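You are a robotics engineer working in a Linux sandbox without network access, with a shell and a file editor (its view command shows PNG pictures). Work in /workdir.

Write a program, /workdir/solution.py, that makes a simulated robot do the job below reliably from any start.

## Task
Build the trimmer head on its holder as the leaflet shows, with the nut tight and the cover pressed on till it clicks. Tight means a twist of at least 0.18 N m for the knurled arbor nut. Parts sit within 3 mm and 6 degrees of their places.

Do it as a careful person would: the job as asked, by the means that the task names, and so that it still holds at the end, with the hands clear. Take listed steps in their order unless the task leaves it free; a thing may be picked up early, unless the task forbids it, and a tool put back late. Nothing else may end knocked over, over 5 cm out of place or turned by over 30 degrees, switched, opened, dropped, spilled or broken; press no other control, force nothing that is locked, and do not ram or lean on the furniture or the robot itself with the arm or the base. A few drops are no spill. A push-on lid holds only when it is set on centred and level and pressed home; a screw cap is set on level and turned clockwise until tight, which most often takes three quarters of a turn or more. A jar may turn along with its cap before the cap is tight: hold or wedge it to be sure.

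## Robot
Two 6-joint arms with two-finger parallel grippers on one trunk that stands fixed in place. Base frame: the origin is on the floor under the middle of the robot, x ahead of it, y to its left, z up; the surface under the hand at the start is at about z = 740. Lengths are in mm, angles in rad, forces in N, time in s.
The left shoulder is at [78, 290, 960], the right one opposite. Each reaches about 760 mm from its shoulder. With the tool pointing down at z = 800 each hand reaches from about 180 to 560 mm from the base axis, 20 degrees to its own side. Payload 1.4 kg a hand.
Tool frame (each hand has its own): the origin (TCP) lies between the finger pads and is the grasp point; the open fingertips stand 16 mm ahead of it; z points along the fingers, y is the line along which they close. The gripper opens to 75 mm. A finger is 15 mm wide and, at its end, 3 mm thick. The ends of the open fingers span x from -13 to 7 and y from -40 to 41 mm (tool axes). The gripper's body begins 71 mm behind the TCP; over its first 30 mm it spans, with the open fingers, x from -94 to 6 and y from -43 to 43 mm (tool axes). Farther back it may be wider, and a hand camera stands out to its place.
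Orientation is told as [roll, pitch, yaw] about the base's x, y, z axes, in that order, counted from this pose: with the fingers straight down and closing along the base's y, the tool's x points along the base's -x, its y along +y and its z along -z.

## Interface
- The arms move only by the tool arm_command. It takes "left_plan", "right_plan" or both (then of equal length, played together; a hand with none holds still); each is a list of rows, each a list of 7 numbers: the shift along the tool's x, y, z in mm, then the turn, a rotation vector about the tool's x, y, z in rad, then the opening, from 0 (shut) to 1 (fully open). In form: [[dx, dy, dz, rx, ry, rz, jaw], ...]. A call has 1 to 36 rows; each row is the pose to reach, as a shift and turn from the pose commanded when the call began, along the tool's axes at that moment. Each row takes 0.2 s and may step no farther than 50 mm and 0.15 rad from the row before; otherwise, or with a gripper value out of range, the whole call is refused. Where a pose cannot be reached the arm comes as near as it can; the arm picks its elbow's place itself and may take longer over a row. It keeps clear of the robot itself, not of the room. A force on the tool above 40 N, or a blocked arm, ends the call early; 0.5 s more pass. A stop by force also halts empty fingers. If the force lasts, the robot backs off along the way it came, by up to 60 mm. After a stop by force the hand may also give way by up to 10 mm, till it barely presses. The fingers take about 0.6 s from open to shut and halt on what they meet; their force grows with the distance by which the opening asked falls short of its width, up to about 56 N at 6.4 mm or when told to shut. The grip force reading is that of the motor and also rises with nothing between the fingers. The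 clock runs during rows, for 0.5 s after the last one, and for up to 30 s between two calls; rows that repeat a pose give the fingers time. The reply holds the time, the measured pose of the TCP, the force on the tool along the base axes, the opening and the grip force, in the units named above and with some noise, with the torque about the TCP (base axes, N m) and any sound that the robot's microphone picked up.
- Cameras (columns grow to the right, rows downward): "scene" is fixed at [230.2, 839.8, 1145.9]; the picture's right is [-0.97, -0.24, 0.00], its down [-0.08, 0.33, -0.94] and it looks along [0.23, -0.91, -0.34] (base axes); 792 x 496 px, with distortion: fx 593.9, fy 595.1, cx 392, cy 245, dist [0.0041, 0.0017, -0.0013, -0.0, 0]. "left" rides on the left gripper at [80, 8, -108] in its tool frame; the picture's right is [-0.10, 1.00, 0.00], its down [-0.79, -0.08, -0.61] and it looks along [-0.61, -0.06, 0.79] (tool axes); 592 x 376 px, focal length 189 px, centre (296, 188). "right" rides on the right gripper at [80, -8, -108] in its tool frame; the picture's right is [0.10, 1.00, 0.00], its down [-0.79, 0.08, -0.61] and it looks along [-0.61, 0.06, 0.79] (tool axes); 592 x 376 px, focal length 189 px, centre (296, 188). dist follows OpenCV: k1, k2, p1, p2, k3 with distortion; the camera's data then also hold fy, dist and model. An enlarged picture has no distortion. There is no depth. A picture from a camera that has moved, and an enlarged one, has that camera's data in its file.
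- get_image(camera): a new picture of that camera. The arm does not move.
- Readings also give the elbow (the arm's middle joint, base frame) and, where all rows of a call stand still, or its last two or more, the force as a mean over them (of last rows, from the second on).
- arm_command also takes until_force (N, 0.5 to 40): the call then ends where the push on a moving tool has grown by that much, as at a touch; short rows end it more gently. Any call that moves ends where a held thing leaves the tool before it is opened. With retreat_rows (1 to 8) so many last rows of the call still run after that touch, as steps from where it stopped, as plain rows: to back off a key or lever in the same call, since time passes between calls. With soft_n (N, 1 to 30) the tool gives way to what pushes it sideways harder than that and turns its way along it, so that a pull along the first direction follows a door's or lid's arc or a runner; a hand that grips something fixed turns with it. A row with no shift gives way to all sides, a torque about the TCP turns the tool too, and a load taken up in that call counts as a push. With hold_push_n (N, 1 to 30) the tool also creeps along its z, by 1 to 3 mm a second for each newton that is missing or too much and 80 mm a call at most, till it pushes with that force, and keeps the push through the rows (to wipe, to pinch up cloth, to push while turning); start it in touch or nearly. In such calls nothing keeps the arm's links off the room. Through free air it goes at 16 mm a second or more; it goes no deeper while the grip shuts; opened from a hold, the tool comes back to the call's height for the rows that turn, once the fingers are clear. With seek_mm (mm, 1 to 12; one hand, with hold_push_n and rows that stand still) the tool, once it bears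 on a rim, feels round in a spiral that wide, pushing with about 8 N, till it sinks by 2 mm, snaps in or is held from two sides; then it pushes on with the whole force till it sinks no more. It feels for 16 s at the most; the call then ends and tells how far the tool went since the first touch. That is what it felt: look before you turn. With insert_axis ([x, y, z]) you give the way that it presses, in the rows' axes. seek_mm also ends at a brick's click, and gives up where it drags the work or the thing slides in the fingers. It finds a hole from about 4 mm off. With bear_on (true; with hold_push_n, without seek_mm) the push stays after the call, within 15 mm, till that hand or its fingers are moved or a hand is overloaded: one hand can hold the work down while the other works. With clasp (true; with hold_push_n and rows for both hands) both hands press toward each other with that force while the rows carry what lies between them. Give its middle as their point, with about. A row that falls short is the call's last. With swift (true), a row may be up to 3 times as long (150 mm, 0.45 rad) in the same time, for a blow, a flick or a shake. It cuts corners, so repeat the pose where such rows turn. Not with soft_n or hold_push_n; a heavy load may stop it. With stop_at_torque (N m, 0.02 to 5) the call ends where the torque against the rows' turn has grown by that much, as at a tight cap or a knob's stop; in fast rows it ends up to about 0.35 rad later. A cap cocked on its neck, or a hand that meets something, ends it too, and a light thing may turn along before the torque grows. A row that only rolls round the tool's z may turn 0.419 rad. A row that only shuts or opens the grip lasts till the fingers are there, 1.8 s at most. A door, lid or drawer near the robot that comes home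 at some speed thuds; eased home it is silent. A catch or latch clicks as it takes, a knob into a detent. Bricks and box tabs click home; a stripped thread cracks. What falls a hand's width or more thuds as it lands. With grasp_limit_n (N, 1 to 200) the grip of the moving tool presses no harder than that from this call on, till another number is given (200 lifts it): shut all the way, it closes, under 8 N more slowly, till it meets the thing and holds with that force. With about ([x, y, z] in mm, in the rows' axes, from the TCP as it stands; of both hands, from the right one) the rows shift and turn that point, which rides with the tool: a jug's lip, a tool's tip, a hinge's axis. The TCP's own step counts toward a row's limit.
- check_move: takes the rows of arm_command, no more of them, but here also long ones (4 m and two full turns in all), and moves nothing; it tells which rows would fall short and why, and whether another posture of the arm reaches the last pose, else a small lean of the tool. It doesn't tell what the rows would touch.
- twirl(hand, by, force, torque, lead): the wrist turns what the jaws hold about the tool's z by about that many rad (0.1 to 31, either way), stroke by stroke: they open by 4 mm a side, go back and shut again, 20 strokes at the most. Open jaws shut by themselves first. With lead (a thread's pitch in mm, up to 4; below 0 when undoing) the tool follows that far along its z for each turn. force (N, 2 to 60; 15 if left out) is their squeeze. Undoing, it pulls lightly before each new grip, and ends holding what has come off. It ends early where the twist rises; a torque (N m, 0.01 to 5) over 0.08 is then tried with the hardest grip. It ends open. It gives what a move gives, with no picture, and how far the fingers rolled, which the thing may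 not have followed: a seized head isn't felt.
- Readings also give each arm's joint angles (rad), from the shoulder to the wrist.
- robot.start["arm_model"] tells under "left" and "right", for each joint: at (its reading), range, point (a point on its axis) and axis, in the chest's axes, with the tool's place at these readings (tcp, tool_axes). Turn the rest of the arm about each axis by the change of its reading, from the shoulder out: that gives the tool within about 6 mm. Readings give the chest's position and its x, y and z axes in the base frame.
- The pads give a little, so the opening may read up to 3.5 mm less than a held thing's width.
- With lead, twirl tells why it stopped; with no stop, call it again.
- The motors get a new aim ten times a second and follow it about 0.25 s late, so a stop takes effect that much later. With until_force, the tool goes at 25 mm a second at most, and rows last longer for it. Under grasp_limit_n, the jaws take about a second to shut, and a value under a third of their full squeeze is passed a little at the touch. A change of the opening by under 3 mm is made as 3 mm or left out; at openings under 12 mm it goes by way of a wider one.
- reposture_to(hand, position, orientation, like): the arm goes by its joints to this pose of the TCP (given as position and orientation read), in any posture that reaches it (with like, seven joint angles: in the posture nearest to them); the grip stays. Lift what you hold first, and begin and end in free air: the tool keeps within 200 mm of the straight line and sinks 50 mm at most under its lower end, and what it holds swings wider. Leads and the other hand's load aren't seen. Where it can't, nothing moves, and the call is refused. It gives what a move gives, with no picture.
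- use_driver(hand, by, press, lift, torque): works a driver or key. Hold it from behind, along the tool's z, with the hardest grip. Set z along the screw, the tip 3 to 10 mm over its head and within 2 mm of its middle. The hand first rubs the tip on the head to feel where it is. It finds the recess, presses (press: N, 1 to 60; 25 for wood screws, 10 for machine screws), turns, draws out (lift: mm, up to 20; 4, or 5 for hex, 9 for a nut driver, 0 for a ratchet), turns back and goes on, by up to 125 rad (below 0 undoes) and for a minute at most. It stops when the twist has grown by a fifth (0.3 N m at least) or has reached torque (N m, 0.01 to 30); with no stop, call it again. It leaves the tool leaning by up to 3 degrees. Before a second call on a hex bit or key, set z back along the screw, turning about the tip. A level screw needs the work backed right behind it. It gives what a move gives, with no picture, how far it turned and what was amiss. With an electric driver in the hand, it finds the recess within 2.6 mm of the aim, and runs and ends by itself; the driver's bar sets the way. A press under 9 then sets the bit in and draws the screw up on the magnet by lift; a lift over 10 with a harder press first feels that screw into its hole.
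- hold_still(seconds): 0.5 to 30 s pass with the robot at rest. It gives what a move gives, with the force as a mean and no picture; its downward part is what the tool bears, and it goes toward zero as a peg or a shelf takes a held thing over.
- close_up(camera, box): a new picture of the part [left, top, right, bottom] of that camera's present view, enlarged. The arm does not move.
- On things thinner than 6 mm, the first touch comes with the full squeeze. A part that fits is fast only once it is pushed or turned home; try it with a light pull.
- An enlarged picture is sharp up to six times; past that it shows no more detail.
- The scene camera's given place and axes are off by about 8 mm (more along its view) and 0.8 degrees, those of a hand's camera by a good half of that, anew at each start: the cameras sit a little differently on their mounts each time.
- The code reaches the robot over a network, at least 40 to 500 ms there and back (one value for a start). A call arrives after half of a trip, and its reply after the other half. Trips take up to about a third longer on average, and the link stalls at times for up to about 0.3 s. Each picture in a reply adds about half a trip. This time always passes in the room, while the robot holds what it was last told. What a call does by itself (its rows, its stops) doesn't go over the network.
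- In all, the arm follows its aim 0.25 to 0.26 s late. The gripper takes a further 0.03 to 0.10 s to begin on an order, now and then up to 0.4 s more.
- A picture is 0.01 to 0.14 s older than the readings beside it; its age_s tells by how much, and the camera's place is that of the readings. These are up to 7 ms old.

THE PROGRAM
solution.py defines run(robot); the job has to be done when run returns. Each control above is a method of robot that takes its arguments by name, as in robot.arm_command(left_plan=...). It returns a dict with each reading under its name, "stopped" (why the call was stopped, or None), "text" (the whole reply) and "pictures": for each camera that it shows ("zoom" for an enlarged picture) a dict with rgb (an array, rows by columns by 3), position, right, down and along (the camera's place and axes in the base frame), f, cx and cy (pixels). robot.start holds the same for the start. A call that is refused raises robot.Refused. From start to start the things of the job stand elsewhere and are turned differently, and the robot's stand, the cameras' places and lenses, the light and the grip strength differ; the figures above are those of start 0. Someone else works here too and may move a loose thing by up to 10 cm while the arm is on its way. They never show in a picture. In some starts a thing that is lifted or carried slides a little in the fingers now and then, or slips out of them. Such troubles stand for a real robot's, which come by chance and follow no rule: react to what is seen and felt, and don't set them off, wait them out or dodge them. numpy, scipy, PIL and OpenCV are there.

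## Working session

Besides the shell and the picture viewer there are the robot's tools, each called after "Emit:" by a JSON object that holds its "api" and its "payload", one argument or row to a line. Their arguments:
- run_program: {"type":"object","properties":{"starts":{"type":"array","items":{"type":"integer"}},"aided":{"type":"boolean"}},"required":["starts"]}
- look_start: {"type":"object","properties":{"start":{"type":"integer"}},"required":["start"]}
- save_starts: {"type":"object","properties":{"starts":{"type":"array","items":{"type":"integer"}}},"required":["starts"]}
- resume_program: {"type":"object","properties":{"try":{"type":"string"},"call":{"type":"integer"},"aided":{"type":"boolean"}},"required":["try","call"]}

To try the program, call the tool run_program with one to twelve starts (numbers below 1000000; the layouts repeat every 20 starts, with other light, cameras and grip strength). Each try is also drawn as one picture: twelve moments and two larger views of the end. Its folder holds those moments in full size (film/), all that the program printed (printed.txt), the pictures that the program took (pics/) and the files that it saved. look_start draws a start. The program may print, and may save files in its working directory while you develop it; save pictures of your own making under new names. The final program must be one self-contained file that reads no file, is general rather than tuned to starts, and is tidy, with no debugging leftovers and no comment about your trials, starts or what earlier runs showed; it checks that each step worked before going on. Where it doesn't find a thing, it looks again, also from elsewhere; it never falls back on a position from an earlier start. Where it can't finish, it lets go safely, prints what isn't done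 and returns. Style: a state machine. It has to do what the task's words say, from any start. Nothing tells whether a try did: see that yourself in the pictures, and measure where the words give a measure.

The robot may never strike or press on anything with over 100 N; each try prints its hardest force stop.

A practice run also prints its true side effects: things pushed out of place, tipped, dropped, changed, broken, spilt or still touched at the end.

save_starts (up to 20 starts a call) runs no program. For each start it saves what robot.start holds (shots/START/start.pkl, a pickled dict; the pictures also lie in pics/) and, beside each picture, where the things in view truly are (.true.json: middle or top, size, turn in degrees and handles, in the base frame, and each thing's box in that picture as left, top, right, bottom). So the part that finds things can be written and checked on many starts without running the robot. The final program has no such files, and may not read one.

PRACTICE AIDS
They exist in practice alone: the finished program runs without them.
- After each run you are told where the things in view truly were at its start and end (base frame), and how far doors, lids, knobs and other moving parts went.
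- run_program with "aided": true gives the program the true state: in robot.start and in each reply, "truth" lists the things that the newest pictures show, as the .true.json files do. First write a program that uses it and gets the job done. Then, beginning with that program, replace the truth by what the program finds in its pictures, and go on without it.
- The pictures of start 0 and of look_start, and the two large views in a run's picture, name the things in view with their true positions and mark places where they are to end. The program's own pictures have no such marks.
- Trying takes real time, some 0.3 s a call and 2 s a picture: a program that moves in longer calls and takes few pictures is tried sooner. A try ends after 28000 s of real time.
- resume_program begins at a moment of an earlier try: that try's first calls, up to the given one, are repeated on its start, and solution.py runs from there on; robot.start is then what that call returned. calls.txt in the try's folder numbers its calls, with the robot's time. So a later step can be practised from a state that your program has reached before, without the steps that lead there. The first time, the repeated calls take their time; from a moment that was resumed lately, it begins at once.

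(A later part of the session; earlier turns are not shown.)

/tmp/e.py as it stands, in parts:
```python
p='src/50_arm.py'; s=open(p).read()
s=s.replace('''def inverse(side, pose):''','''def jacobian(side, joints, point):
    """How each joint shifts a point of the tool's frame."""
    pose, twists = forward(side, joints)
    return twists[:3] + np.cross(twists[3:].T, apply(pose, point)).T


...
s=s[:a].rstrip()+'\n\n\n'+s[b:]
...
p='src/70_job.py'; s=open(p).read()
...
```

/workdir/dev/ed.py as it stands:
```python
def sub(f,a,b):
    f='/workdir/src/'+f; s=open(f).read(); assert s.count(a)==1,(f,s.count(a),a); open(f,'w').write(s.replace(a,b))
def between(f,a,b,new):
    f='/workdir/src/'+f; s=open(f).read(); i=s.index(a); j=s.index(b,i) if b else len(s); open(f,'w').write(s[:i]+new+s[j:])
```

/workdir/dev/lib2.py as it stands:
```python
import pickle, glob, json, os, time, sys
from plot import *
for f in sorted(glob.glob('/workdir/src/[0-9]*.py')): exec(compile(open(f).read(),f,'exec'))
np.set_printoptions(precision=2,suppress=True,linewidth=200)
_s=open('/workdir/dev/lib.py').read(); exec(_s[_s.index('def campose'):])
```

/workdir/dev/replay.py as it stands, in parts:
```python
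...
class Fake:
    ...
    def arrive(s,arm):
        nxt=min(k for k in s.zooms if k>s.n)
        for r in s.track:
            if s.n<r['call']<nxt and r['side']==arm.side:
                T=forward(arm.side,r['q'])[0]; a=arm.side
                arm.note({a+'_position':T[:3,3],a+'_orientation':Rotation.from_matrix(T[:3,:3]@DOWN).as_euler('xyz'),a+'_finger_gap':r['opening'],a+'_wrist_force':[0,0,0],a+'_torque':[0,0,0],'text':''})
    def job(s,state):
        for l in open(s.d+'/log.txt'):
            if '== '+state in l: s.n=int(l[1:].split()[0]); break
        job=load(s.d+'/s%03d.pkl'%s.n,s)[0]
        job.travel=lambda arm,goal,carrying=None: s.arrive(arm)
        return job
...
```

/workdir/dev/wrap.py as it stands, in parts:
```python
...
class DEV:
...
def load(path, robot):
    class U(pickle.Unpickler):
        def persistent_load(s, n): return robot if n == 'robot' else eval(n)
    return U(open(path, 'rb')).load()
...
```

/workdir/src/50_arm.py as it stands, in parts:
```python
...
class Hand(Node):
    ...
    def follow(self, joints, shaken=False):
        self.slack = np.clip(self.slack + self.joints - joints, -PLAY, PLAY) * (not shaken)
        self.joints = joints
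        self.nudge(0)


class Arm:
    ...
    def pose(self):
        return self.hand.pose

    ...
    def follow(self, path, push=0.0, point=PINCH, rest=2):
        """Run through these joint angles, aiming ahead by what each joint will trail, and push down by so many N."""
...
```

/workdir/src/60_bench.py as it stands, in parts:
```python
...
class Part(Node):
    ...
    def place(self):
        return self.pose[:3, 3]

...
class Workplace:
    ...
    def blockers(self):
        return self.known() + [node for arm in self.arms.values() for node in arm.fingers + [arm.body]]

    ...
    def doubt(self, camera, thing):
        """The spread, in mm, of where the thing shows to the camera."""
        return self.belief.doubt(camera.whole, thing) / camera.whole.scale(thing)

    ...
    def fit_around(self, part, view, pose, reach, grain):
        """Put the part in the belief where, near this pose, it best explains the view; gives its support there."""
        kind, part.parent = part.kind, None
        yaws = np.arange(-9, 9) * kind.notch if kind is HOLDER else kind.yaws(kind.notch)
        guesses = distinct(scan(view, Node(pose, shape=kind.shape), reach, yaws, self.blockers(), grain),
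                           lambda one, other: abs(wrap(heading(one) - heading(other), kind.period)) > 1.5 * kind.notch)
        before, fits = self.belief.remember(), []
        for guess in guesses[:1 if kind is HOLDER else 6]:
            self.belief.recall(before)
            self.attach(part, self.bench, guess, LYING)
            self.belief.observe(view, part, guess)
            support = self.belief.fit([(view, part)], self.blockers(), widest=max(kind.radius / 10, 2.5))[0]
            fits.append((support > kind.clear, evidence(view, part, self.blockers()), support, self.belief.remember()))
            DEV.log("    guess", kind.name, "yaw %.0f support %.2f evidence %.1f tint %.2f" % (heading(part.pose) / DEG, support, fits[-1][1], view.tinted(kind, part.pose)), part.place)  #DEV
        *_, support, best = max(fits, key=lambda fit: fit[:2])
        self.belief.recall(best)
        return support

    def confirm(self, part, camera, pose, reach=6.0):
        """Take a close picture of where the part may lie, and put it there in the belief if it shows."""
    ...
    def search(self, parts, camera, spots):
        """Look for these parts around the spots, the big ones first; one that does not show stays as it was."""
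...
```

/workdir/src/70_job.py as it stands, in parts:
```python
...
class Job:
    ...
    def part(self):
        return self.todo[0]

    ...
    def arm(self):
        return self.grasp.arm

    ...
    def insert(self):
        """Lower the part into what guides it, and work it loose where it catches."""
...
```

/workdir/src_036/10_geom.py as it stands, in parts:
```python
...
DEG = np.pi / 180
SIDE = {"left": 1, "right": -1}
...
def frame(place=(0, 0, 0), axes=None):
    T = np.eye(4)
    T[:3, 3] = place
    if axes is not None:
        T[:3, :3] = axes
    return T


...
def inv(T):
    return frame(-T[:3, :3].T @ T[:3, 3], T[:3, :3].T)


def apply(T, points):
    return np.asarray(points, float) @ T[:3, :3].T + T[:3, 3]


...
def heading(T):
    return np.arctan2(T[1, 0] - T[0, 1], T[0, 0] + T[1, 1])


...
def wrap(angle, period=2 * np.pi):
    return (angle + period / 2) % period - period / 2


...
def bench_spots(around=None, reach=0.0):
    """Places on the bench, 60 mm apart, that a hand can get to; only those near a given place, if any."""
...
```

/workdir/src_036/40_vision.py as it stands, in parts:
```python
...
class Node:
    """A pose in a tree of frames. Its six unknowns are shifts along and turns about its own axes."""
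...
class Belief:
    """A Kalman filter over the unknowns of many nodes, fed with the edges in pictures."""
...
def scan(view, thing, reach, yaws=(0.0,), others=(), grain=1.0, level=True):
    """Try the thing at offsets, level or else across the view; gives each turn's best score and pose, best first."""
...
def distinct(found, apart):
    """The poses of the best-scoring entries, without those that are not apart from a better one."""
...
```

```bash
cd /workdir; python dev/summ.py 037 | cut -c1-200; grep -B16 -A40 "SETBACK stopped" runs/037_start233/log.txt | grep -v "guess\| v[0-9]" | cut -c1-150
```

```text
start200 cal(125) cup(72)@38.0 hous(77)w@51.0 nut(502)w@55.0 eyel(65)@67.1 eyel(93)w@67.0 spri(76)@71.3 spoo(97)ww@59.7 cove(100)wppp@82.0
    wind [-0.4 -5.2 -4. ] [6.3 2.  2.7] tq [0.28, 0.34, 0.28, 0.27, 0.37]
start218 cal(124) cup(66)w@38.0 hous(90)w@51.0 nut(435)ww@54.6 eyel(71)w@67.3 eyel(52)@66.9 spri(113)Rww@71.5 spoo(67)@59.6 cove(69)ppp@82.0
    wind [-4.  -3.3 -4.3] [6.1 2.5 3.6] tq [0.05, 0.17, 0.36, 0.12, 0.44]
     [361 852s] SETBACK the spool spring is not where it was seen
start222 cal(112) cup(64)@38.0 hous(79)w@50.9 nut(392)ww@55.2 eyel(66)w@67.1 eyel(53)w@67.1 spri(79)ww@71.5 spoo(66)w@59.6 cove(66)ppp@82.0
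    wind [-2.8 -2.6 -3.4] [5.1 2.6 2.5] tq [0.03, 0.07, 0.13, 0.39, 0.42]
start224 cal(126) cup(69)@38.0 hous(80)@51.0 nut(490)w@55.1 eyel(72)w@67.4 eyel(65)w@67.1 spri(76)@71.6 spoo(72)w@59.6 cove(75)wppp@82.0
    wind [-16.2  -5.2 -10.1] [4.6 3.5 3.5] tq [0.04, 0.33, 0.24, 0.1, 0.38]
start225 cal(112) cup(92)@38.0 hous(68)w@51.0 nut(394)ww@55.2 eyel(105)wL@67.1 eyel(68)@67.1 spri(60)@70.9 spoo(55)@59.6 cove(65)ppp@82.0
    wind [-10.8  -3.8  -5.2] [5.2 2.6 3.2] tq [0.09, 0.09, 0.07, 0.35, 0.47]
start227 cal(119) cup(58)@37.9 hous(67)w@51.0 nut(418)w@55.1 eyel(62)w@67.0 eyel(290)wLwppppLwLwwpppp@67.2 spri(88)ww@71.8 spoo(61)@59.7 cove(83)ppp@82.0
    wind [-1.  -5.2 -5.3] [3.6 1.7 3. ] tq [0.1, 0.35, 0.35]
start229 cal(120) cup(84)@38.0 hous(83)@50.9 nut(490)w@55.0 eyel(71)w@67.1 eyel(51)@67.0 spri(143)RwL@69.6 spoo(64)@59.7 cove(77)wppp@82.0
    wind [-2.5 -3.2 -4. ] [5.4 2.5 4.5] tq [0.27, 0.21, 0.13, 0.35, 0.32]
     [402 913s] SETBACK the spool spring is not where it was seen
start232 cal(112) cup(72)w@38.0 hous(59)@51.0 nut(452)w@55.2 eyel(86)@67.1 eyel(91)w@67.2 spri(104)w@70.6 spoo(96)wwL@59.6 cove(77)pppp@81.9
    wind [-5.  -7.8 -6.1] [5.2 2.5 2.3] tq [0.32, 0.19, 0.11, 0.37]
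start233 cal(115) cup(71)w@37.9 hous(62)w@51.0 nut(466)wwRT@55.0 eyel(55)w@66.9 eyel(114)@67.2 spri(94)wL@71.8 spoo(52)@59.7 cove(76)ppp@82.1
    wind [-4.1 -2.9 -1.8] [6.1 4.2 3.2] tq [0.07, 0.42, 0.28, 0.08, 0.42]
     [222 518s] SETBACK stopped in row 3 (right hand): the force on the tool passed its limit at 40 N (the readings are from after the 
start237 cal(130) cup(99)w@38.0 hous(70)@51.0 nut(458)ww@54.9 eyel(65)@67.2 eyel(57)@67.1 spri(87)w@71.4 spoo(83)w@59.6 cove(86)wppp@82.0
    wind [-1.4 -4.4 -4.3] [5.5 1.7 4.5] tq [0.05, 0.31, 0.19, -0.01, 0.39]
start238 cal(128) cup(68)@38.0 hous(71)@51.0 nut(455)ww@55.2 eyel(77)w@67.2 eyel(69)ww@67.2 spri(123)pp@71.2 spoo(70)w@59.7 cove(84)ppp@81.9
    wind [-2.2 -3.9 -5. ] [7.2 2.3 4.6] tq [0.05, 0.06, 0.22, 0.39, 0.31]
start239 cal(110) cup(99)@38.0 hous(58)@51.0 nut(409)w@55.1 eyel(67)w@67.1 eyel(61)w@67.0 spri(178)R@71.8 spoo(73)ww@59.7 cove(76)wpp@82.0
    wind [-1.4 -4.2 -3.3] [1.4 2.8 2.2] tq [0.0, 0.01, 0.09, 0.33, 0.35]
     [387 861s] SETBACK the fingers have not got the spool spring
[195 437s]   wind [-0.6  0.4  1.  -0.1 -0.3  0.2] [-4.77 -1.34 -0.13] -0.06 41.2
[197 444s]   wind [ 3.4  0.6  1.5  0.7 -0.5 -0.4] [-1.23 -2.31  1.24] 0.07 26.7
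[199 451s]   wind [-0.7  1.1  1.2  0.1 -0.2  0.3] [-6.26 -2.22 -0.44] -0.07 41.8
[201 458s]   wind [ 4.3  0.2  3.2  1.  -0.7 -0.4] [-3.4  -4.56 -0.06] 0.05 26.1
[203 465s]   wind [-1.   0.8  0.9  0.1 -0.1 -0. ] [-5.29 -2.   -0.19] -0.06 40.9
[205 472s]   wind [ 4.   0.2  2.1  0.6 -0.9 -0.1] [-3.38 -3.68  0.12] 0.07 26.4
[207 479s]   wind [-0.6  0.4  1.1 -0.  -0.  -0.1] [-5.43 -1.74 -0.18] -0.07 41.5
[209 486s]   wind [ 3.7  0.3  2.9  0.5 -0.8 -0.4] [-4.19 -5.07  1.05] 0.05 26.4
[211 493s]   wind [-0.4  0.9 -0.2 -0.1 -0.1  0.2] [-4.67 -1.28  0.23] -0.06 41.5
[214 493s] watch h 59.3 [0.27 0.01] tilt 0.4 [-4.67 -1.28  0.23]
[216 502s]   wind [ 4.1  0.6  2.1  0.8 -0.7 -0.2] [-3.34 -3.69  0.95] 0.0 26.1
[218 508s]   wind [-0.8  0.8  0.8 -0.2 -0.2 -0.1] [-4.6  -1.59  0.14] -0.02 41.2
[220 516s]   wind [ 3.4  0.8  1.5  0.8 -0.4 -0.2] [-4.06 -4.96  0.79] 0.02 26.7
[222 518s]   reply: ['stopped in row 3 (right hand): the force on the tool passed its limit at 40 N (the readings are from after the stop); the comman
[222 518s] 
[222 518s] SETBACK stopped in row 3 (right hand): the force on the tool passed its limit at 40 N (the readings are from after the stop); the commanded
[222 518s] == recover:nut
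[227 527s] == retake:nut
[231 532s] watch h 58.6 [ 0.17 -0.02] tilt 0.5 [-3.01 -1.76 -0.59]
[232 536s] == screw:nut
[234 540s]   wind [ 1.  -0.5  2.7  0.1 -0.5 -0.1] [-5.6  -2.17 -0.12] 0.0 41.8
[237 540s] watch h 58.5 [0.29 0.08] tilt 0.9 [-5.6  -2.17 -0.12]
[239 549s]   wind [-0.6 -2.4 -1.8 -0.2  0.7 -0.1] [-0.17 -1.02  0.87] 0.09 26.1
[241 556s]   wind [ 0.2  0.5  2.4 -0.1 -0.1 -0.1] [-6.1 -2.2  0. ] -0.03 40.9
[243 563s]   wind [ 0.4 -2.7  1.2 -0.4  0.1  0.1] [-3.68 -4.41  0.35] 0.06 26.4
[245 570s]   wind [-0.5  0.9  1.9 -0.1 -0.4  0.2] [-5.72 -1.76 -0.18] -0.04 41.2
[247 577s]   wind [ 0.3 -2.7  0.5 -0.4  0.1 -0.1] [-3.64 -4.52  0.17] 0.04 26.4
[249 584s]   wind [ 0.6  0.9  1.5  0.  -0.4  0.2] [-4.34 -1.87 -0.2 ] -0.01 41.5
[251 591s]   wind [ 0.3 -2.7 -1.  -0.4  0.2 -0.3] [-4.16 -5.06  0.44] 0.01 26.1
[253 598s]   wind [ 0.3  0.7  1.2 -0.2 -0.1 -0.1] [-4.11 -1.44 -0.06] -0.03 40.9
[255 605s]   wind [-0.2 -2.6 -0.1 -0.6  0.1 -0.2] [-4.16 -5.29  0.34] 0.07 26.4
[257 612s]   wind [-0.4  0.2  0.4 -0.1 -0.2  0.2] [-4.43 -1.2   0.12] -0.08 41.5
[260 612s] watch h 56.1 [0.24 0.01] tilt 0.4 [-4.43 -1.2   0.12]
[262 620s]   wind [ 2.9  0.2  0.1  1.  -0.4 -0.3] [-3.38 -4.46  0.42] 0.02 27.0
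[264 627s]   wind [-0.2  1.1  0.3  0.1 -0.2 -0.2] [-5.17 -2.   -0.03] -0.05 40.9
[266 634s]   wind [ 4.2 -0.3  1.9  0.8 -0.4 -0.6] [-3.81 -5.21  0.27] 0.02 26.1
[268 641s]   wind [ 0.4  1.   0.5 -0.  -0.2 -0.1] [-5.68 -1.7   0.14] -0.03 41.2
[271 641s] watch h 55.2 [ 0.24 -0.01] tilt 0.3 [-5.68 -1.7   0.14]
[271 641s] == tighten:nut
[272 644s]   wind [ 1.8  4.2 -0.8  0.4  0.1  0.6] [5.28 1.87 0.55] 0.06 41.2
[273 646s]   wind [ 1.9  3.4 -0.1  0.4 -0.4  0.4] [2.9  1.19 0.28] 0.04 41.2
[274 648s]   wind [ 1.6  2.8  0.2  0.3 -0.   0.3] [3.23 0.94 0.15] 0.04 41.2
[275 650s]   wind [1.  1.5 0.6 0.4 0.2 0.1] [3.23 1.19 0.87] 0.04 41.2
[276 651s]   wind [1.  1.3 1.  0.1 0.  0.3] [2.5  0.78 1.52] 0.08 41.2
[277 653s]   wind [0.3 1.6 1.  0.2 0.2 0.3] [-1.85 -1.82  0.19] 0.04 41.2
[278 655s]   wind [0.  1.4 1.1 0.  0.3 0.2] [-2.98 -2.59  0.34] 0.05 41.2
[279 657s]   wind [ 1.   1.7  1.3  0.3 -0.   0.1] [-3.61 -3.35  0.43] 0.05 41.2
[280 659s]   wind [ 0.8  2.2  2.   0.1 -0.3 -0. ] [-2.53 -2.76  0.53] 0.0 41.2
[281 660s]   wind [ 0.6  0.9  2.2  0.3 -0.3  0.1] [-2.4  -2.79  0.01] 0.04 41.2
[282 662s]   wind [-0.2  0.6  1.6  0.1 -0.2  0.1] [-4.11 -4.79 -0.06] 0.04 41.2
[284 669s]   wind [ 0.3  1.   1.3  0.1 -0.1  0.1] [-5.38 -1.87  0.33] -0.01 41.2
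[287 674s]   wind [-0.2  1.1 -1.1  0.1  0.2  0.7] [3.84 0.89 2.98] 0.06 26.1
```

```bash
cd /workdir && grep -B16 -A26 "SETBACK" runs/037_start239/log.txt | grep -v "guess" | cut -c1-150; tail -1 runs/037_start227/log.txt
```

```text
[366 804s] plan spool spring right [ 1.9 18.  34.   0.   0.  30. ]
[371 817s]   v066 confirmed r:spri 100
[373 817s]   v067 3/4 r:spri 19 | s:f 70
[373 817s] plan spool spring right [ 0.3 12.  34.   0.   0.  30. ]
[376 824s]   v068 0/1 r:spri 20 | s:f 58
[376 824s] == take:spring
[385 858s]    settle 7 h 3.5 [ 1.12 -0.31] [-0.34 -0.2  -0.77 -1.12 -0.06  0.2 ]
[385 858s] grip error [ 2.2  0.4  3.4 -0.2 -0.5  0. ] [-0.8 -0.4  3.1]
[387 861s] gap 0.0 [0.46 0.31 0.05]
[387 861s] 
[387 861s] SETBACK the fingers have not got the spool spring
[387 861s] == recover:spring
[392 871s] == find:spring
[396 871s] candidates wound spool scene [(0.36, [423.0, -248.0]), (0.25, [420.0, -244.0]), (0.24, [422.0, -240.0]), (0.21, [420.0, -238.0]), (0.09, [4
[397 871s]   v069 confirmed s:spoo 100
[397 871s] candidates spool cover scene [(0.44, [562.0, -268.0]), (0.13, [552.0, -231.0]), (0.09, [717.0, -36.0]), (0.08, [525.0, -240.0]), (0.08, [60
[398 871s]   v070 confirmed s:cove 100
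[398 871s] candidates spool spring scene [(0.05, [592.0, 86.0]), (0.04, [540.0, -195.0])]
[404 891s] candidates spool spring left [(0.05, [510.0, 66.0]), (0.05, [510.0, 64.0]), (0.04, [600.0, 64.0])]
[631 1253s] cpu 193 [('holder', [555.7, -6.2, 736.3], -1), ('cup', [555.4, -6.1, 774.3], -16), ('housing', [556.0, -6.1, 787.4], -89), ('nut', [556.0, -6.5, 791.5], -2), ('eyelet', [557.4, -50.6, 803.4], 91), ('eyelet', [554.7, 38.9, 803.6], -87), ('spring', [555.6, -4.9, 808.2], -36), ('spool', [554.6, -6.7, 796.0], 26), ('cover', [556.1, -6.1, 818.4], 29)]
```

```bash
cd /workdir && grep "spring" runs/037_start239/log.txt | grep "guess\|candid\|plan" | cut -c1-150; python - <<'EOF'
import cv2,numpy as np
d='runs/037_start239/'
a=[cv2.imread(d+'v%03d.jpg'%k) for k in (7,66,68)]
cv2.imwrite('/tmp/m.jpg',np.vstack([np.hstack([a[0],a[1]]),a[2]]))
EOF
```

```text
[12 2s] candidates spool spring scene [(0.08, [606.0, -104.0]), (0.07, [624.0, -140.0]), (0.05, [501.0, 162.0]), (0.05, [645.0, -182.0]), (0.05, [429.
[13 2s]     guess spool spring yaw 60 support 0.29 evidence 47.0 tint 1.00 [ 604.8  -101.04  740.01]
[13 2s]     guess spool spring yaw 27 support 0.27 evidence 46.1 tint 1.00 [ 605.56 -101.84  740.  ]
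[13 2s]     guess spool spring yaw -155 support 0.31 evidence 56.9 tint 1.00 [ 607.88 -106.34  740.  ]
[13 2s]     guess spool spring yaw 138 support 0.30 evidence 50.5 tint 1.00 [ 606.6  -103.81  740.  ]
[13 2s]     guess spool spring yaw -68 support 0.27 evidence 42.4 tint 1.00 [ 606.72 -104.04  740.  ]
[13 2s]     guess spool spring yaw -21 support 0.25 evidence 38.8 tint 1.00 [ 604.76 -100.33  739.99]
[366 804s] plan spool spring right [ 1.9 18.  34.   0.   0.  30. ]
[371 817s]     guess spool spring yaw 114 support 0.31 evidence 81.6 tint 1.00 [ 650.95 -150.29  737.9 ]
[371 817s]     guess spool spring yaw -180 support 0.22 evidence 51.1 tint 1.00 [ 645.68 -151.36  737.89]
[371 817s]     guess spool spring yaw 72 support 0.25 evidence 64.6 tint 1.00 [ 650.38 -150.15  737.93]
[371 817s]     guess spool spring yaw -114 support 0.28 evidence 70.2 tint 1.00 [ 642.65 -151.8   737.9 ]
[371 817s]     guess spool spring yaw 20 support 0.23 evidence 61.4 tint 1.00 [ 641.94 -152.7   737.98]
[371 817s]     guess spool spring yaw -43 support 0.26 evidence 67.5 tint 1.00 [ 634.23 -152.86  737.91]
[373 817s] plan spool spring right [ 0.3 12.  34.   0.   0.  30. ]
[398 871s] candidates spool spring scene [(0.05, [592.0, 86.0]), (0.04, [540.0, -195.0])]
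[399 871s]     guess spool spring yaw 72 support 0.06 evidence 2.8 tint 1.00 [592.12  82.87 740.  ]
[399 871s]     guess spool spring yaw -34 support 0.06 evidence 2.2 tint 1.00 [590.74  85.29 740.01]
[399 871s]     guess spool spring yaw 22 support 0.05 evidence 1.7 tint 1.00 [591.09  84.48 739.99]
[399 871s]     guess spool spring yaw 160 support 0.04 evidence -2.3 tint 1.00 [593.13  82.45 740.  ]
[399 871s]     guess spool spring yaw 128 support 0.06 evidence 1.0 tint 1.00 [591.62  83.68 740.  ]
[399 871s]     guess spool spring yaw -64 support 0.06 evidence 5.8 tint 1.00 [587.72  89.9  740.  ]
[400 871s]     guess spool spring yaw -153 support 0.05 evidence -1.4 tint 1.00 [ 544.04 -201.99  739.99]
[400 871s]     guess spool spring yaw -3 support 0.05 evidence -1.2 tint 1.00 [ 537.55 -192.97  739.99]
[400 871s]     guess spool spring yaw 94 support 0.05 evidence -1.4 tint 1.00 [ 545.13 -195.64  740.01]
[400 871s]     guess spool spring yaw 162 support 0.05 evidence -1.2 tint 1.00 [ 542.92 -201.44  739.98]
[400 871s]     guess spool spring yaw -86 support 0.06 evidence -1.6 tint 1.00 [ 546.19 -202.16  740.01]
[400 871s]     guess spool spring yaw -51 support 0.05 evidence -1.5 tint 1.00 [ 546.28 -189.49  740.  ]
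[404 891s] candidates spool spring left [(0.05, [510.0, 66.0]), (0.05, [510.0, 64.0]), (0.04, [600.0, 64.0])]
[405 891s]     guess spool spring yaw 22 support 0.06 evidence 6.5 tint 1.00 [515.35  61.79 739.96]
[405 891s]     guess spool spring yaw -131 support 0.07 evidence 6.1 tint 1.00 [508.92  66.32 740.06]
[405 891s]     guess spool spring yaw 141 support 0.07 evidence 7.1 tint 1.00 [514.01  60.24 739.99]
[405 891s]     guess spool spring yaw 66 support 0.06 evidence 2.9 tint 1.00 [523.12  54.14 739.97]
[405 891s]     guess spool spring yaw -66 support 0.07 evidence 9.4 tint 1.00 [523.54  54.19 739.99]
[405 891s]     guess spool spring yaw -176 support 0.07 evidence 9.0 tint 1.00 [518.17  61.64 739.94]
[406 891s]     guess spool spring yaw -121 support 0.06 evidence 2.0 tint 1.00 [607.18  61.62 739.98]
[406 891s]     guess spool spring yaw 66 support 0.06 evidence 1.9 tint 1.00 [606.85  61.15 739.97]
[406 891s]     guess spool spring yaw 118 support 0.07 evidence 4.1 tint 1.00 [620.27  55.29 739.94]
[406 891s]     guess spool spring yaw 1 support 0.06 evidence 0.4 tint 1.00 [609.    60.69 739.99]
[406 891s]     guess spool spring yaw -66 support 0.05 evidence -0.3 tint 1.00 [610.86  58.71 739.98]
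[406 891s]     guess spool spring yaw 150 support 0.05 evidence -1.4 tint 1.00 [614.93  57.37 739.99]
[409 901s] candidates spool spring left [(0.04, [508.0, 69.0])]
[410 901s]     guess spool spring yaw 73 support 0.06 evidence 5.0 tint 1.00 [501.34  69.51 740.05]
[410 901s]     guess spool spring yaw -0 support 0.07 evidence 5.2 tint 1.00 [505.11  67.64 740.  ]
[410 901s]     guess spool spring yaw 116 support 0.07 evidence 7.8 tint 1.00 [503.99  70.23 739.92]
[410 901s]     guess spool spring yaw -45 support 0.07 evidence 10.6 tint 1.00 [509.75  67.44 739.97]
[410 901s]     guess spool spring yaw -114 support 0.08 evidence 8.6 tint 1.00 [516.57  64.42 739.91]
[410 901s]     guess spool spring yaw -156 support 0.08 evidence 10.0 tint 1.00 [500.86  72.64 739.99]
[413 908s] candidates spool spring left []
[417 915s] candidates spool spring left [(0.05, [600.0, -146.0]), (0.05, [508.0, 63.0]), (0.04, [510.0, 63.0])]
[418 915s]     guess spool spring yaw -17 support 0.45 evidence 76.3 tint 1.00 [ 614.22 -155.04  739.98]
[418 915s]     guess spool spring yaw 158 support 0.43 evidence 72.7 tint 1.00 [ 612.2  -153.4   739.99]
[418 915s]     guess spool spring yaw -68 support 0.41 evidence 64.6 tint 1.00 [ 612.77 -153.44  739.96]
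[418 915s]     guess spool spring yaw 111 support 0.40 evidence 68.1 tint 1.00 [ 608.96 -150.66  739.98]
[418 915s]     guess spool spring yaw 22 support 0.39 evidence 69.1 tint 1.00 [ 613.07 -153.99  739.98]
[418 915s]     guess spool spring yaw 63 support 0.38 evidence 66.2 tint 1.00 [ 612.9  -153.65  739.99]
[418 915s] plan spool spring right [ 1.9 -6.  34.   0.   0.  30. ]
[423 932s]     guess spool spring yaw 163 support 0.30 evidence 80.9 tint 1.00 [ 625.   -145.58  739.97]
[423 932s]     guess spool spring yaw 93 support 0.29 evidence 77.9 tint 1.00 [ 617.83 -147.6   739.99]
[423 932s]     guess spool spring yaw -39 support 0.31 evidence 83.4 tint 1.00 [ 620.18 -146.71  739.98]
[423 932s]     guess spool spring yaw -85 support 0.34 evidence 95.8 tint 1.00 [ 613.92 -147.28  739.98]
[423 932s]     guess spool spring yaw -136 support 0.32 evidence 85.8 tint 1.00 [ 622.06 -147.26  739.98]
[423 932s]     guess spool spring yaw 8 support 0.29 evidence 76.9 tint 1.00 [ 623.72 -146.41  739.98]
[425 932s] plan spool spring right [ 0.4 -6.  34.   0.   0.  30. ]
```

View /tmp/m.jpg

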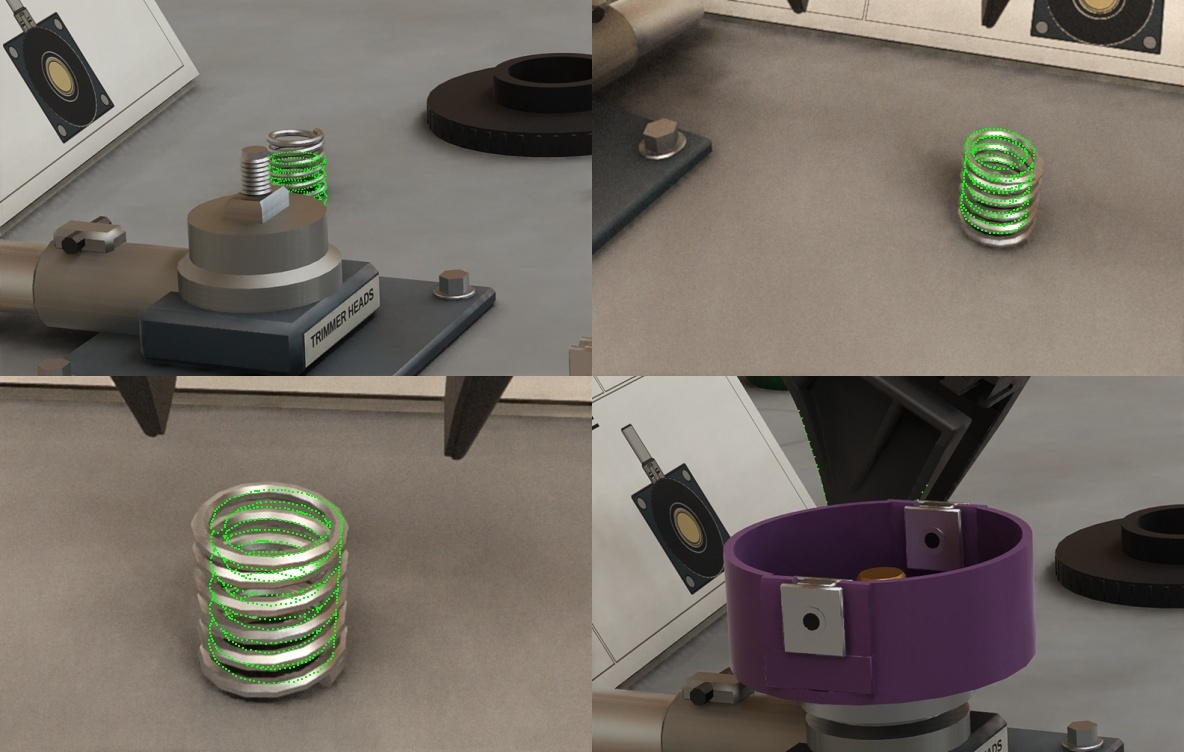

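```bash
cd /workdir && sed -i 's/        ref=forward(arm.side/        if not sup: return\n        ref=forward(arm.side/; s/R=p.map(one,jobs,1)/R=[r for r in p.map(one,jobs,1) if r]/' dev/t56.py && timeout 570 python dev/t56.py "03[67]" 2>&1 | tail -40
```

```text
arbor nut      23 mean [[1.0, 0.48, 1.47, 3.06, 0.0, 1.0], [1.0, 0.48, 1.47, 3.06, 0.0, 1.0]] max [[2.5, 5.7, 0.0], [2.5, 5.7, 0.0]]
guard cup      24 mean [[1.0, 0.48, 1.4, 4.75, 0.0, 1.0], [1.0, 0.48, 1.39, 4.7, 0.0, 1.0]] max [[2.5, 10.5, 0.0], [2.5, 10.5, 0.0]]
line eyelet    46 mean [[1.0, 0.42, 1.59, 3.71, 0.61, 1.0], [1.0, 0.42, 1.58, 3.19, 0.59, 1.0]] max [[4.7, 10.1, 3.2], [4.9, 8.7, 3.2]]
spool cover    23 mean [[1.0, 0.56, 1.83, 3.15, 0.0, 1.0], [1.0, 0.56, 1.83, 3.18, 0.0, 1.0]] max [[3.7, 8.4, 0.0], [3.7, 8.4, 0.0]]
spool housing  24 mean [[1.0, 0.49, 1.37, 3.77, 0.17, 2.0], [1.0, 0.49, 1.37, 3.63, 0.16, 2.0]] max [[2.5, 9.1, 0.6], [2.5, 8.7, 0.6]]
spool spring   24 mean [[1.0, 0.36, 1.95, 4.4, 0.0, 1.0], [1.0, 0.36, 2.02, 4.41, 0.0, 1.0]] max [[7.4, 15.3, 0.0], [7.7, 15.1, 0.0]]
wound spool    25 mean [[1.0, 0.59, 1.22, 3.3, 0.0, 1.0], [1.0, 0.59, 1.22, 3.36, 0.0, 1.0]] max [[2.1, 12.6, 0.0], [2.1, 12.8, 0.0]]
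037_start200 329 line eyelet [[1.0, 0.47, 4.72, 3.44, 0.4, 1.0], [1.0, 0.46, 4.93, 3.24, 0.19, 1.0]]
037_start232 380 spool spring [[1.0, 0.33, 7.03, 8.14, 0.0, 1.0], [1.0, 0.33, 7.7, 8.88, 0.0, 1.0]]
037_start239 366 spool spring [[1.0, 0.31, 7.44, 15.33, 0.0, 1.0], [1.0, 0.3, 7.55, 15.11, 0.0, 1.0]]
```

```bash
cd /workdir && cat > /tmp/x.py <<'EOF'
import sys; sys.path.insert(0,'/workdir/dev')
exec(open('/workdir/dev/replay.py').read())
d='/workdir/runs/037_start239'
DEV.log=staticmethod(lambda *a:print(*a, arm.pose[:3,3],(arm.hand.offsets/DEG).round(1)))
_obs=Belief.observe
for obs in (1,0):
    Belief.observe=_obs if obs else (lambda *a:None)
    f=Fake(d); f.n=366; job=load(d+'/s366.pkl',f)[0]; w=job.world; arm=w.arms['right']; f.arrive(arm); part=job.part
    b=w.belief.blocks[arm.hand]
    print(w.holder.place,part.place,arm.pose[:3,3],w.doubt(arm.camera,part),(arm.hand.offsets/DEG).round(1),np.sqrt(np.diag(w.belief.covariance[b,b]))/DEG)
    _scan=scan
    w.confirm(part,arm.camera,part.pose,np.clip(2.5*w.doubt(arm.camera,part),14,30))
later=load(d+'/s%03d.pkl'%max(int(x[-7:-4]) for x in glob.glob(d+'/s[0-9]*.pkl')),f)[0]; print(later.world.arms['right'].hand.offsets/DEG, later.world.holder.place)
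EOF
python /tmp/x.py
```

```text
[560.91   1.7  737.94] [ 612.01 -127.44  737.93] [ 605.68 -129.5   816.5 ] 10.707650098231591 [-0.3  0.9 -1.  -1.3 -0.1  0.4] [0.43 0.9  0.7  0.4  0.33 0.35]
    guess spool spring yaw 114 support 0.31 evidence 81.6 tint 1.00 [ 650.95 -150.29  737.9 ] [ 609.82 -128.13  829.98] [-0.3 -0.4 -1.2 -1.4 -0.1  0.4]
    guess spool spring yaw -180 support 0.22 evidence 51.1 tint 1.00 [ 645.68 -151.36  737.89] [ 608.7  -128.78  826.28] [-0.3 -0.  -1.2 -1.3 -0.1  0.4]
    guess spool spring yaw 72 support 0.25 evidence 64.6 tint 1.00 [ 650.38 -150.15  737.93] [ 609.28 -128.28  830.41] [-0.3 -0.5 -1.2 -1.3 -0.2  0.4]
    guess spool spring yaw -114 support 0.28 evidence 70.2 tint 1.00 [ 642.65 -151.8   737.9 ] [ 608.38 -128.38  826.19] [-0.3 -0.  -1.2 -1.3 -0.1  0.3]
    guess spool spring yaw 20 support 0.23 evidence 61.4 tint 1.00 [ 641.94 -152.7   737.98] [ 608.52 -129.19  824.45] [-0.3  0.2 -1.2 -1.4  0.1  0.2]
    guess spool spring yaw -43 support 0.26 evidence 67.5 tint 1.00 [ 634.23 -152.86  737.91] [ 606.64 -128.74  822.04] [-0.3  0.3 -1.  -1.3 -0.2  0.4]
[560.91   1.7  737.94] [ 612.01 -127.44  737.93] [ 605.68 -129.5   816.5 ] 10.707650098231591 [-0.3  0.9 -1.  -1.3 -0.1  0.4] [0.43 0.9  0.7  0.4  0.33 0.35]
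    guess spool spring yaw 114 support 0.30 evidence 81.3 tint 1.00 [ 650.49 -150.18  737.9 ] [ 609.38 -128.1   830.14] [-0.3 -0.4 -1.2 -1.3 -0.2  0.4]
    guess spool spring yaw -178 support 0.22 evidence 51.7 tint 1.00 [ 645.59 -151.39  737.89] [ 608.65 -128.55  826.14] [-0.3 -0.  -1.2 -1.4 -0.1  0.4]
    guess spool spring yaw 71 support 0.25 evidence 60.1 tint 1.00 [ 650.21 -150.58  737.94] [ 609.46 -128.38  830.19] [-0.3 -0.4 -1.2 -1.3 -0.1  0.4]
    guess spool spring yaw -116 support 0.29 evidence 72.8 tint 1.00 [ 642.02 -151.81  737.88] [ 607.91 -128.33  826.17] [-0.3 -0.1 -1.1 -1.3 -0.2  0.4]
    guess spool spring yaw 23 support 0.24 evidence 59.5 tint 1.00 [ 641.39 -152.46  737.98] [ 608.41 -129.06  824.27] [-0.3  0.2 -1.2 -1.4  0.   0.2]
    guess spool spring yaw -45 support 0.27 evidence 72.0 tint 1.00 [ 633.35 -153.03  737.91] [ 606.92 -128.61  821.15] [-0.3  0.4 -1.1 -1.3 -0.3  0.5]
[-0.47  0.44 -0.2  -1.42 -0.18  0.47] [560.23  -0.54 737.98]
```

```bash
cd /workdir && PYTHONPATH=dev python - <<'EOF'
from ed import *
sub('60_bench.py',"""        guesses = distinct(scan(view, Node(pose, shape=kind.shape), reach, yaws, self.blockers(), grain),
                           lambda one, other: abs(wrap(heading(one) - heading(other), kind.period)) > 1.5 * kind.notch)
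""","""        found = scan(view, Node(pose, shape=kind.shape), reach, yaws, self.blockers(), grain)
        offset = (found[0][1] - pose)[:3, 3]
        if np.abs(offset).max() > 0.75 * reach:
            ghost = Node(frame(offset) @ pose, shape=kind.shape)
            found = scan(view, ghost, min(reach, 10), yaws, self.blockers(), grain)
        guesses = distinct(found, lambda a, b: abs(wrap(heading(a) - heading(b), kind.period)) > 1.5 * kind.notch)
""")
EOF
python /tmp/x.py; cat > dev/t57.py <<'EOF'
# replay the survey
import os; os.environ['OMP_NUM_THREADS']='1'; os.environ['OPENBLAS_NUM_THREADS']='1'
exec(open('/workdir/dev/replay.py').read())
cv2.setNumThreads(1)
from multiprocessing import Pool
if len(sys.argv)>2: Belief.observe=lambda *a:None
def one(d):
    LOG.clear(); f=Fake(d); later=f.job('calibrate').world; n=f.n; job=f.job('survey'); w=job.world
    end=load(d+'/s%03d.pkl'%max(int(x.split('/s')[-1][:-4]) for x in glob.glob(d+'/s[0-9]*.pkl')),f)[0].world
    for s in SIDE: w.arms[s].hand.follow(later.arms[s].hand.joints)
    sup=[]; fa=w.fit_around; w.fit_around=lambda *a:(sup.append(fa(*a)),sup[-1])[1]
    w.search(w.parts+[w.holder],w.scene,bench_spots())
    rel=lambda w,p: apply(inv(w.holder.pose),p.place)
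    return '%s calls %d/%d'%(d[-12:],f.n,n),' '.join('%.0f'%np.linalg.norm(rel(w,a)-rel(later,b)) if a.parent and b.parent else '%d%d'%(bool(a.parent),bool(b.parent))+'!' for a,b in zip(w.parts,later.parts)),np.round(sup,2),w.holder.place.round(),later.holder.place.round()
if __name__=='__main__':
    with Pool(2) as p:
        for r in p.imap(one,sorted(glob.glob('/workdir/runs/%s_*'%sys.argv[1]))): print(*r,flush=True)
EOF
timeout 570 python dev/t57.py 037 noobs
```

```text
[560.91   1.7  737.94] [ 612.01 -127.44  737.93] [ 605.68 -129.5   816.5 ] 10.707650098231591 [-0.3  0.9 -1.  -1.3 -0.1  0.4] [0.43 0.9  0.7  0.4  0.33 0.35]
    guess spool spring yaw -179 support 0.33 evidence 99.5 tint 1.00 [ 624.18 -156.24  737.94] [ 605.93 -129.55  816.97] [-0.3  0.8 -1.  -1.3 -0.1  0.3]
    guess spool spring yaw 138 support 0.32 evidence 101.3 tint 1.00 [ 622.02 -156.83  737.94] [ 605.2  -129.89  816.27] [-0.3  0.8 -0.9 -1.3 -0.1  0.3]
    guess spool spring yaw 96 support 0.29 evidence 83.5 tint 1.00 [ 624.94 -156.16  737.94] [ 605.97 -129.64  818.41] [-0.3  0.7 -1.  -1.3 -0.1  0.3]
    guess spool spring yaw 23 support 0.32 evidence 94.2 tint 1.00 [ 633.76 -153.64  737.94] [ 607.96 -128.71  821.27] [-0.3  0.5 -1.2 -1.5 -0.2  0.4]
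    guess spool spring yaw -53 support 0.25 evidence 63.9 tint 1.00 [ 636.73 -153.42  737.94] [ 608.32 -128.6   821.56] [-0.3  0.5 -1.3 -1.5 -0.2  0.4]
    guess spool spring yaw -88 support 0.28 evidence 73.8 tint 1.00 [ 624.31 -156.09  737.91] [ 604.8  -129.86  819.71] [-0.3  0.3 -0.7 -1.1 -0.1  0.4]
[560.91   1.7  737.94] [ 612.01 -127.44  737.93] [ 605.68 -129.5   816.5 ] 10.707650098231591 [-0.3  0.9 -1.  -1.3 -0.1  0.4] [0.43 0.9  0.7  0.4  0.33 0.35]
    guess spool spring yaw 180 support 0.33 evidence 101.8 tint 1.00 [ 624.41 -155.8   737.93] [ 606.14 -129.22  817.02] [-0.3  0.9 -1.1 -1.4 -0.2  0.4]
    guess spool spring yaw 137 support 0.32 evidence 102.6 tint 1.00 [ 622.05 -156.87  737.94] [ 605.14 -129.94  816.37] [-0.3  0.8 -0.9 -1.3 -0.1  0.3]
    guess spool spring yaw 95 support 0.29 evidence 83.2 tint 1.00 [ 623.17 -156.4   737.93] [ 605.12 -129.78  817.77] [-0.3  0.6 -0.9 -1.2 -0.1  0.4]
    guess spool spring yaw 23 support 0.32 evidence 92.9 tint 1.00 [ 633.83 -153.38  737.94] [ 608.01 -128.48  821.28] [-0.3  0.5 -1.2 -1.5 -0.2  0.4]
    guess spool spring yaw -49 support 0.24 evidence 63.3 tint 1.00 [ 636.3  -153.17  737.93] [ 607.85 -128.44  821.64] [-0.3  0.5 -1.2 -1.4 -0.2  0.4]
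    guess spool spring yaw -89 support 0.28 evidence 73.0 tint 1.00 [ 624.33 -156.39  737.92] [ 604.77 -130.05  819.68] [-0.3  0.3 -0.7 -1.1 -0.   0.3]
[-0.47  0.44 -0.2  -1.42 -0.18  0.47] [560.23  -0.54 737.98]
037_start200 calls 14/14 0 0 0 0 0 0 0 0 [0.44 0.57 0.49 0.49 0.52 0.47 0.46 0.31 0.43 0.45] [555.  -7. 740.] [558.  -4. 740.]
037_start218 calls 15/15 0 0 0 0 0 1 0 0 [0.5  0.63 0.5  0.5  0.74 0.51 0.56 0.38 0.46 0.46] [553. -19. 740.] [556. -28. 740.]
037_start222 calls 15/15 0 0 0 0 0 0 0 0 [0.48 0.55 0.46 0.46 0.68 0.48 0.49 0.35 0.45 0.43] [557.   9. 740.] [561.   7. 740.]
037_start224 calls 17/17 0 0 0 0 0 0 0 0 [0.44 0.55 0.42 0.42 0.59 0.5  0.47 0.34 0.12 0.43 0.07 0.39] [557. -11. 740.] [559. -13. 740.]
037_start225 calls 15/15 0 0 0 0 0 0 0 0 [0.46 0.55 0.47 0.47 0.6  0.48 0.46 0.34 0.4  0.43] [550. -12. 740.] [552. -18. 740.]
037_start227 calls 15/16 0 0 0 0 0 0 0 0 [0.45 0.57 0.47 0.47 0.56 0.46 0.48 0.13 0.31 0.4  0.43] [540.  -1. 740.] [539.   6. 740.]
037_start229 calls 16/16 0 0 0 0 01! 1 0 0 [0.46 0.51 0.49 0.49 0.61 0.47 0.48 0.33 0.43 0.2  0.   0.  ] [542.   8. 740.] [548.   7. 740.]
037_start232 calls 15/15 0 0 0 0 0 3 0 0 [0.46 0.55 0.46 0.46 0.62 0.51 0.48 0.36 0.41 0.4 ] [554.  -2. 740.] [555.  -8. 740.]
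037_start233 calls 16/16 0 0 0 0 00! 0 0 0 [0.43 0.57 0.49 0.5  0.51 0.51 0.49 0.34 0.39 0.11 0.04 0.05] [559.  -0. 740.] [559.   2. 740.]
037_start237 calls 17/17 0 0 0 0 0 0 0 0 [0.46 0.54 0.41 0.41 0.61 0.5  0.48 0.37 0.05 0.44 0.12 0.46] [546.   5. 740.] [552.   9. 740.]
037_start238 calls 15/15 0 0 0 0 0 0 0 0 [0.44 0.53 0.43 0.43 0.61 0.46 0.46 0.35 0.41 0.35] [538.  -2. 740.] [540.  -5. 740.]
037_start239 calls 15/15 0 0 0 0 0 4 0 0 [0.48 0.57 0.49 0.49 0.68 0.45 0.48 0.34 0.4  0.4 ] [555.  23. 740.] [555.  22. 740.]
```

```bash
cd /workdir && timeout 570 python dev/t57.py 037; grep "eyelet" runs/037_start229/log.txt | head -24 | cut -c1-140
```

```text
037_start200 calls 14/14 0 0 0 0 0 0 0 0 [0.44 0.57 0.49 0.49 0.51 0.47 0.46 0.32 0.43 0.45] [558.  -4. 740.] [558.  -4. 740.]
037_start218 calls 15/15 0 0 0 0 0 0 0 0 [0.5  0.63 0.5  0.49 0.74 0.51 0.56 0.4  0.44 0.46] [556. -28. 740.] [556. -28. 740.]
037_start222 calls 15/15 0 0 0 0 0 0 0 0 [0.48 0.55 0.46 0.46 0.68 0.48 0.49 0.35 0.45 0.43] [561.   7. 740.] [561.   7. 740.]
037_start224 calls 17/17 0 0 0 0 0 0 0 0 [0.44 0.55 0.42 0.42 0.59 0.5  0.47 0.32 0.19 0.43 0.13 0.4 ] [559. -13. 740.] [559. -13. 740.]
037_start225 calls 15/15 0 0 0 0 0 0 0 0 [0.46 0.55 0.47 0.47 0.6  0.48 0.46 0.33 0.4  0.43] [552. -18. 740.] [552. -18. 740.]
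037_start227 calls 16/16 0 0 0 0 0 0 0 0 [0.45 0.57 0.47 0.47 0.56 0.46 0.47 0.13 0.31 0.41 0.1  0.41] [539.   6. 740.] [539.   6. 740.]
037_start229 calls 16/16 0 0 0 0 0 0 0 0 [0.46 0.51 0.49 0.49 0.61 0.47 0.48 0.34 0.45 0.22 0.16 0.34] [548.   7. 740.] [548.   7. 740.]
037_start232 calls 15/15 0 0 0 0 0 0 0 0 [0.46 0.55 0.46 0.46 0.62 0.51 0.48 0.32 0.42 0.4 ] [555.  -8. 740.] [555.  -8. 740.]
037_start233 calls 16/16 0 0 0 0 00! 0 0 0 [0.43 0.57 0.49 0.5  0.51 0.51 0.49 0.33 0.4  0.11 0.06 0.05] [559.   2. 740.] [559.   2. 740.]
037_start237 calls 17/17 0 0 0 0 0 0 0 0 [0.46 0.54 0.41 0.41 0.61 0.5  0.48 0.36 0.13 0.43 0.06 0.47] [552.   9. 740.] [552.   9. 740.]
037_start238 calls 15/15 0 0 0 0 0 0 0 0 [0.44 0.53 0.43 0.43 0.6  0.46 0.46 0.33 0.41 0.35] [540.  -5. 740.] [540.  -5. 740.]
037_start239 calls 15/15 0 0 0 0 0 0 0 0 [0.48 0.57 0.49 0.49 0.68 0.45 0.48 0.31 0.4  0.4 ] [555.  22. 740.] [555.  22. 740.]
[12 2s] candidates line eyelet scene [(0.14, [609.0, 188.0]), (0.1, [240.0, 324.0]), (0.09, [417.0, 64.0]), (0.09, [248.0, 292.0]), (0.08, [
[13 2s]     guess line eyelet yaw -69 support 0.45 evidence 67.7 tint 1.00 [610.61 185.43 740.  ]
[13 2s]     guess line eyelet yaw 112 support 0.45 evidence 68.9 tint 1.00 [612.35 185.8  740.  ]
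[13 2s]     guess line eyelet yaw -69 support 0.45 evidence 67.7 tint 1.00 [609.81 184.71 740.  ]
[13 2s]     guess line eyelet yaw 139 support 0.24 evidence 24.2 tint 1.00 [608.94 188.27 740.02]
[13 2s]     guess line eyelet yaw -70 support 0.44 evidence 68.8 tint 1.00 [610.71 184.96 740.02]
[13 2s]     guess line eyelet yaw -134 support 0.21 evidence 25.2 tint 1.00 [606.26 182.71 740.  ]
[13 2s] candidates line eyelet scene [(0.1, [242.0, 324.0]), (0.09, [249.0, 292.0]), (0.09, [418.0, 64.0]), (0.09, [416.0, 56.0]), (0.09, [6
[14 2s]     guess line eyelet yaw -146 support 0.23 evidence 18.0 tint 1.00 [238.74 317.07 739.97]
[14 2s]     guess line eyelet yaw 34 support 0.22 evidence 18.3 tint 1.00 [245.94 317.75 739.97]
[14 2s]     guess line eyelet yaw 125 support 0.09 evidence 4.3 tint 1.00 [247.76 328.3  740.  ]
[14 2s]     guess line eyelet yaw 97 support 0.08 evidence 7.3 tint 1.00 [242.2  329.45 740.  ]
[14 2s]     guess line eyelet yaw 152 support 0.08 evidence 8.2 tint 1.00 [234.7  315.77 739.94]
[14 2s]     guess line eyelet yaw 126 support 0.09 evidence 4.3 tint 1.00 [246.42 328.64 740.  ]
[15 2s]     guess line eyelet yaw 160 support 0.10 evidence 12.8 tint 1.00 [250.34 294.95 739.99]
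[15 2s]     guess line eyelet yaw 0 support 0.16 evidence 18.9 tint 1.00 [250.59 290.97 740.  ]
[15 2s]     guess line eyelet yaw 123 support 0.10 evidence 7.3 tint 1.00 [242.2  297.87 739.98]
[15 2s]     guess line eyelet yaw 123 support 0.11 evidence 2.1 tint 1.00 [256.51 280.6  739.88]
[15 2s]     guess line eyelet yaw 35 support 0.08 evidence 9.2 tint 1.00 [255.32 294.44 739.97]
[15 2s]     guess line eyelet yaw 34 support 0.14 evidence 12.3 tint 1.00 [251.62 298.49 740.03]
[16 2s]     guess line eyelet yaw -128 support 0.33 evidence 55.7 tint 1.00 [422.19  61.99 740.  ]
[16 2s]     guess line eyelet yaw -138 support 0.20 evidence 23.1 tint 1.00 [421.9  61.4 740. ]
[16 2s]     guess line eyelet yaw 111 support 0.14 evidence 14.2 tint 1.00 [422.58  69.21 740.  ]
[16 2s]     guess line eyelet yaw -170 support 0.18 evidence 26.6 tint 1.00 [417.19  59.34 739.99]
```

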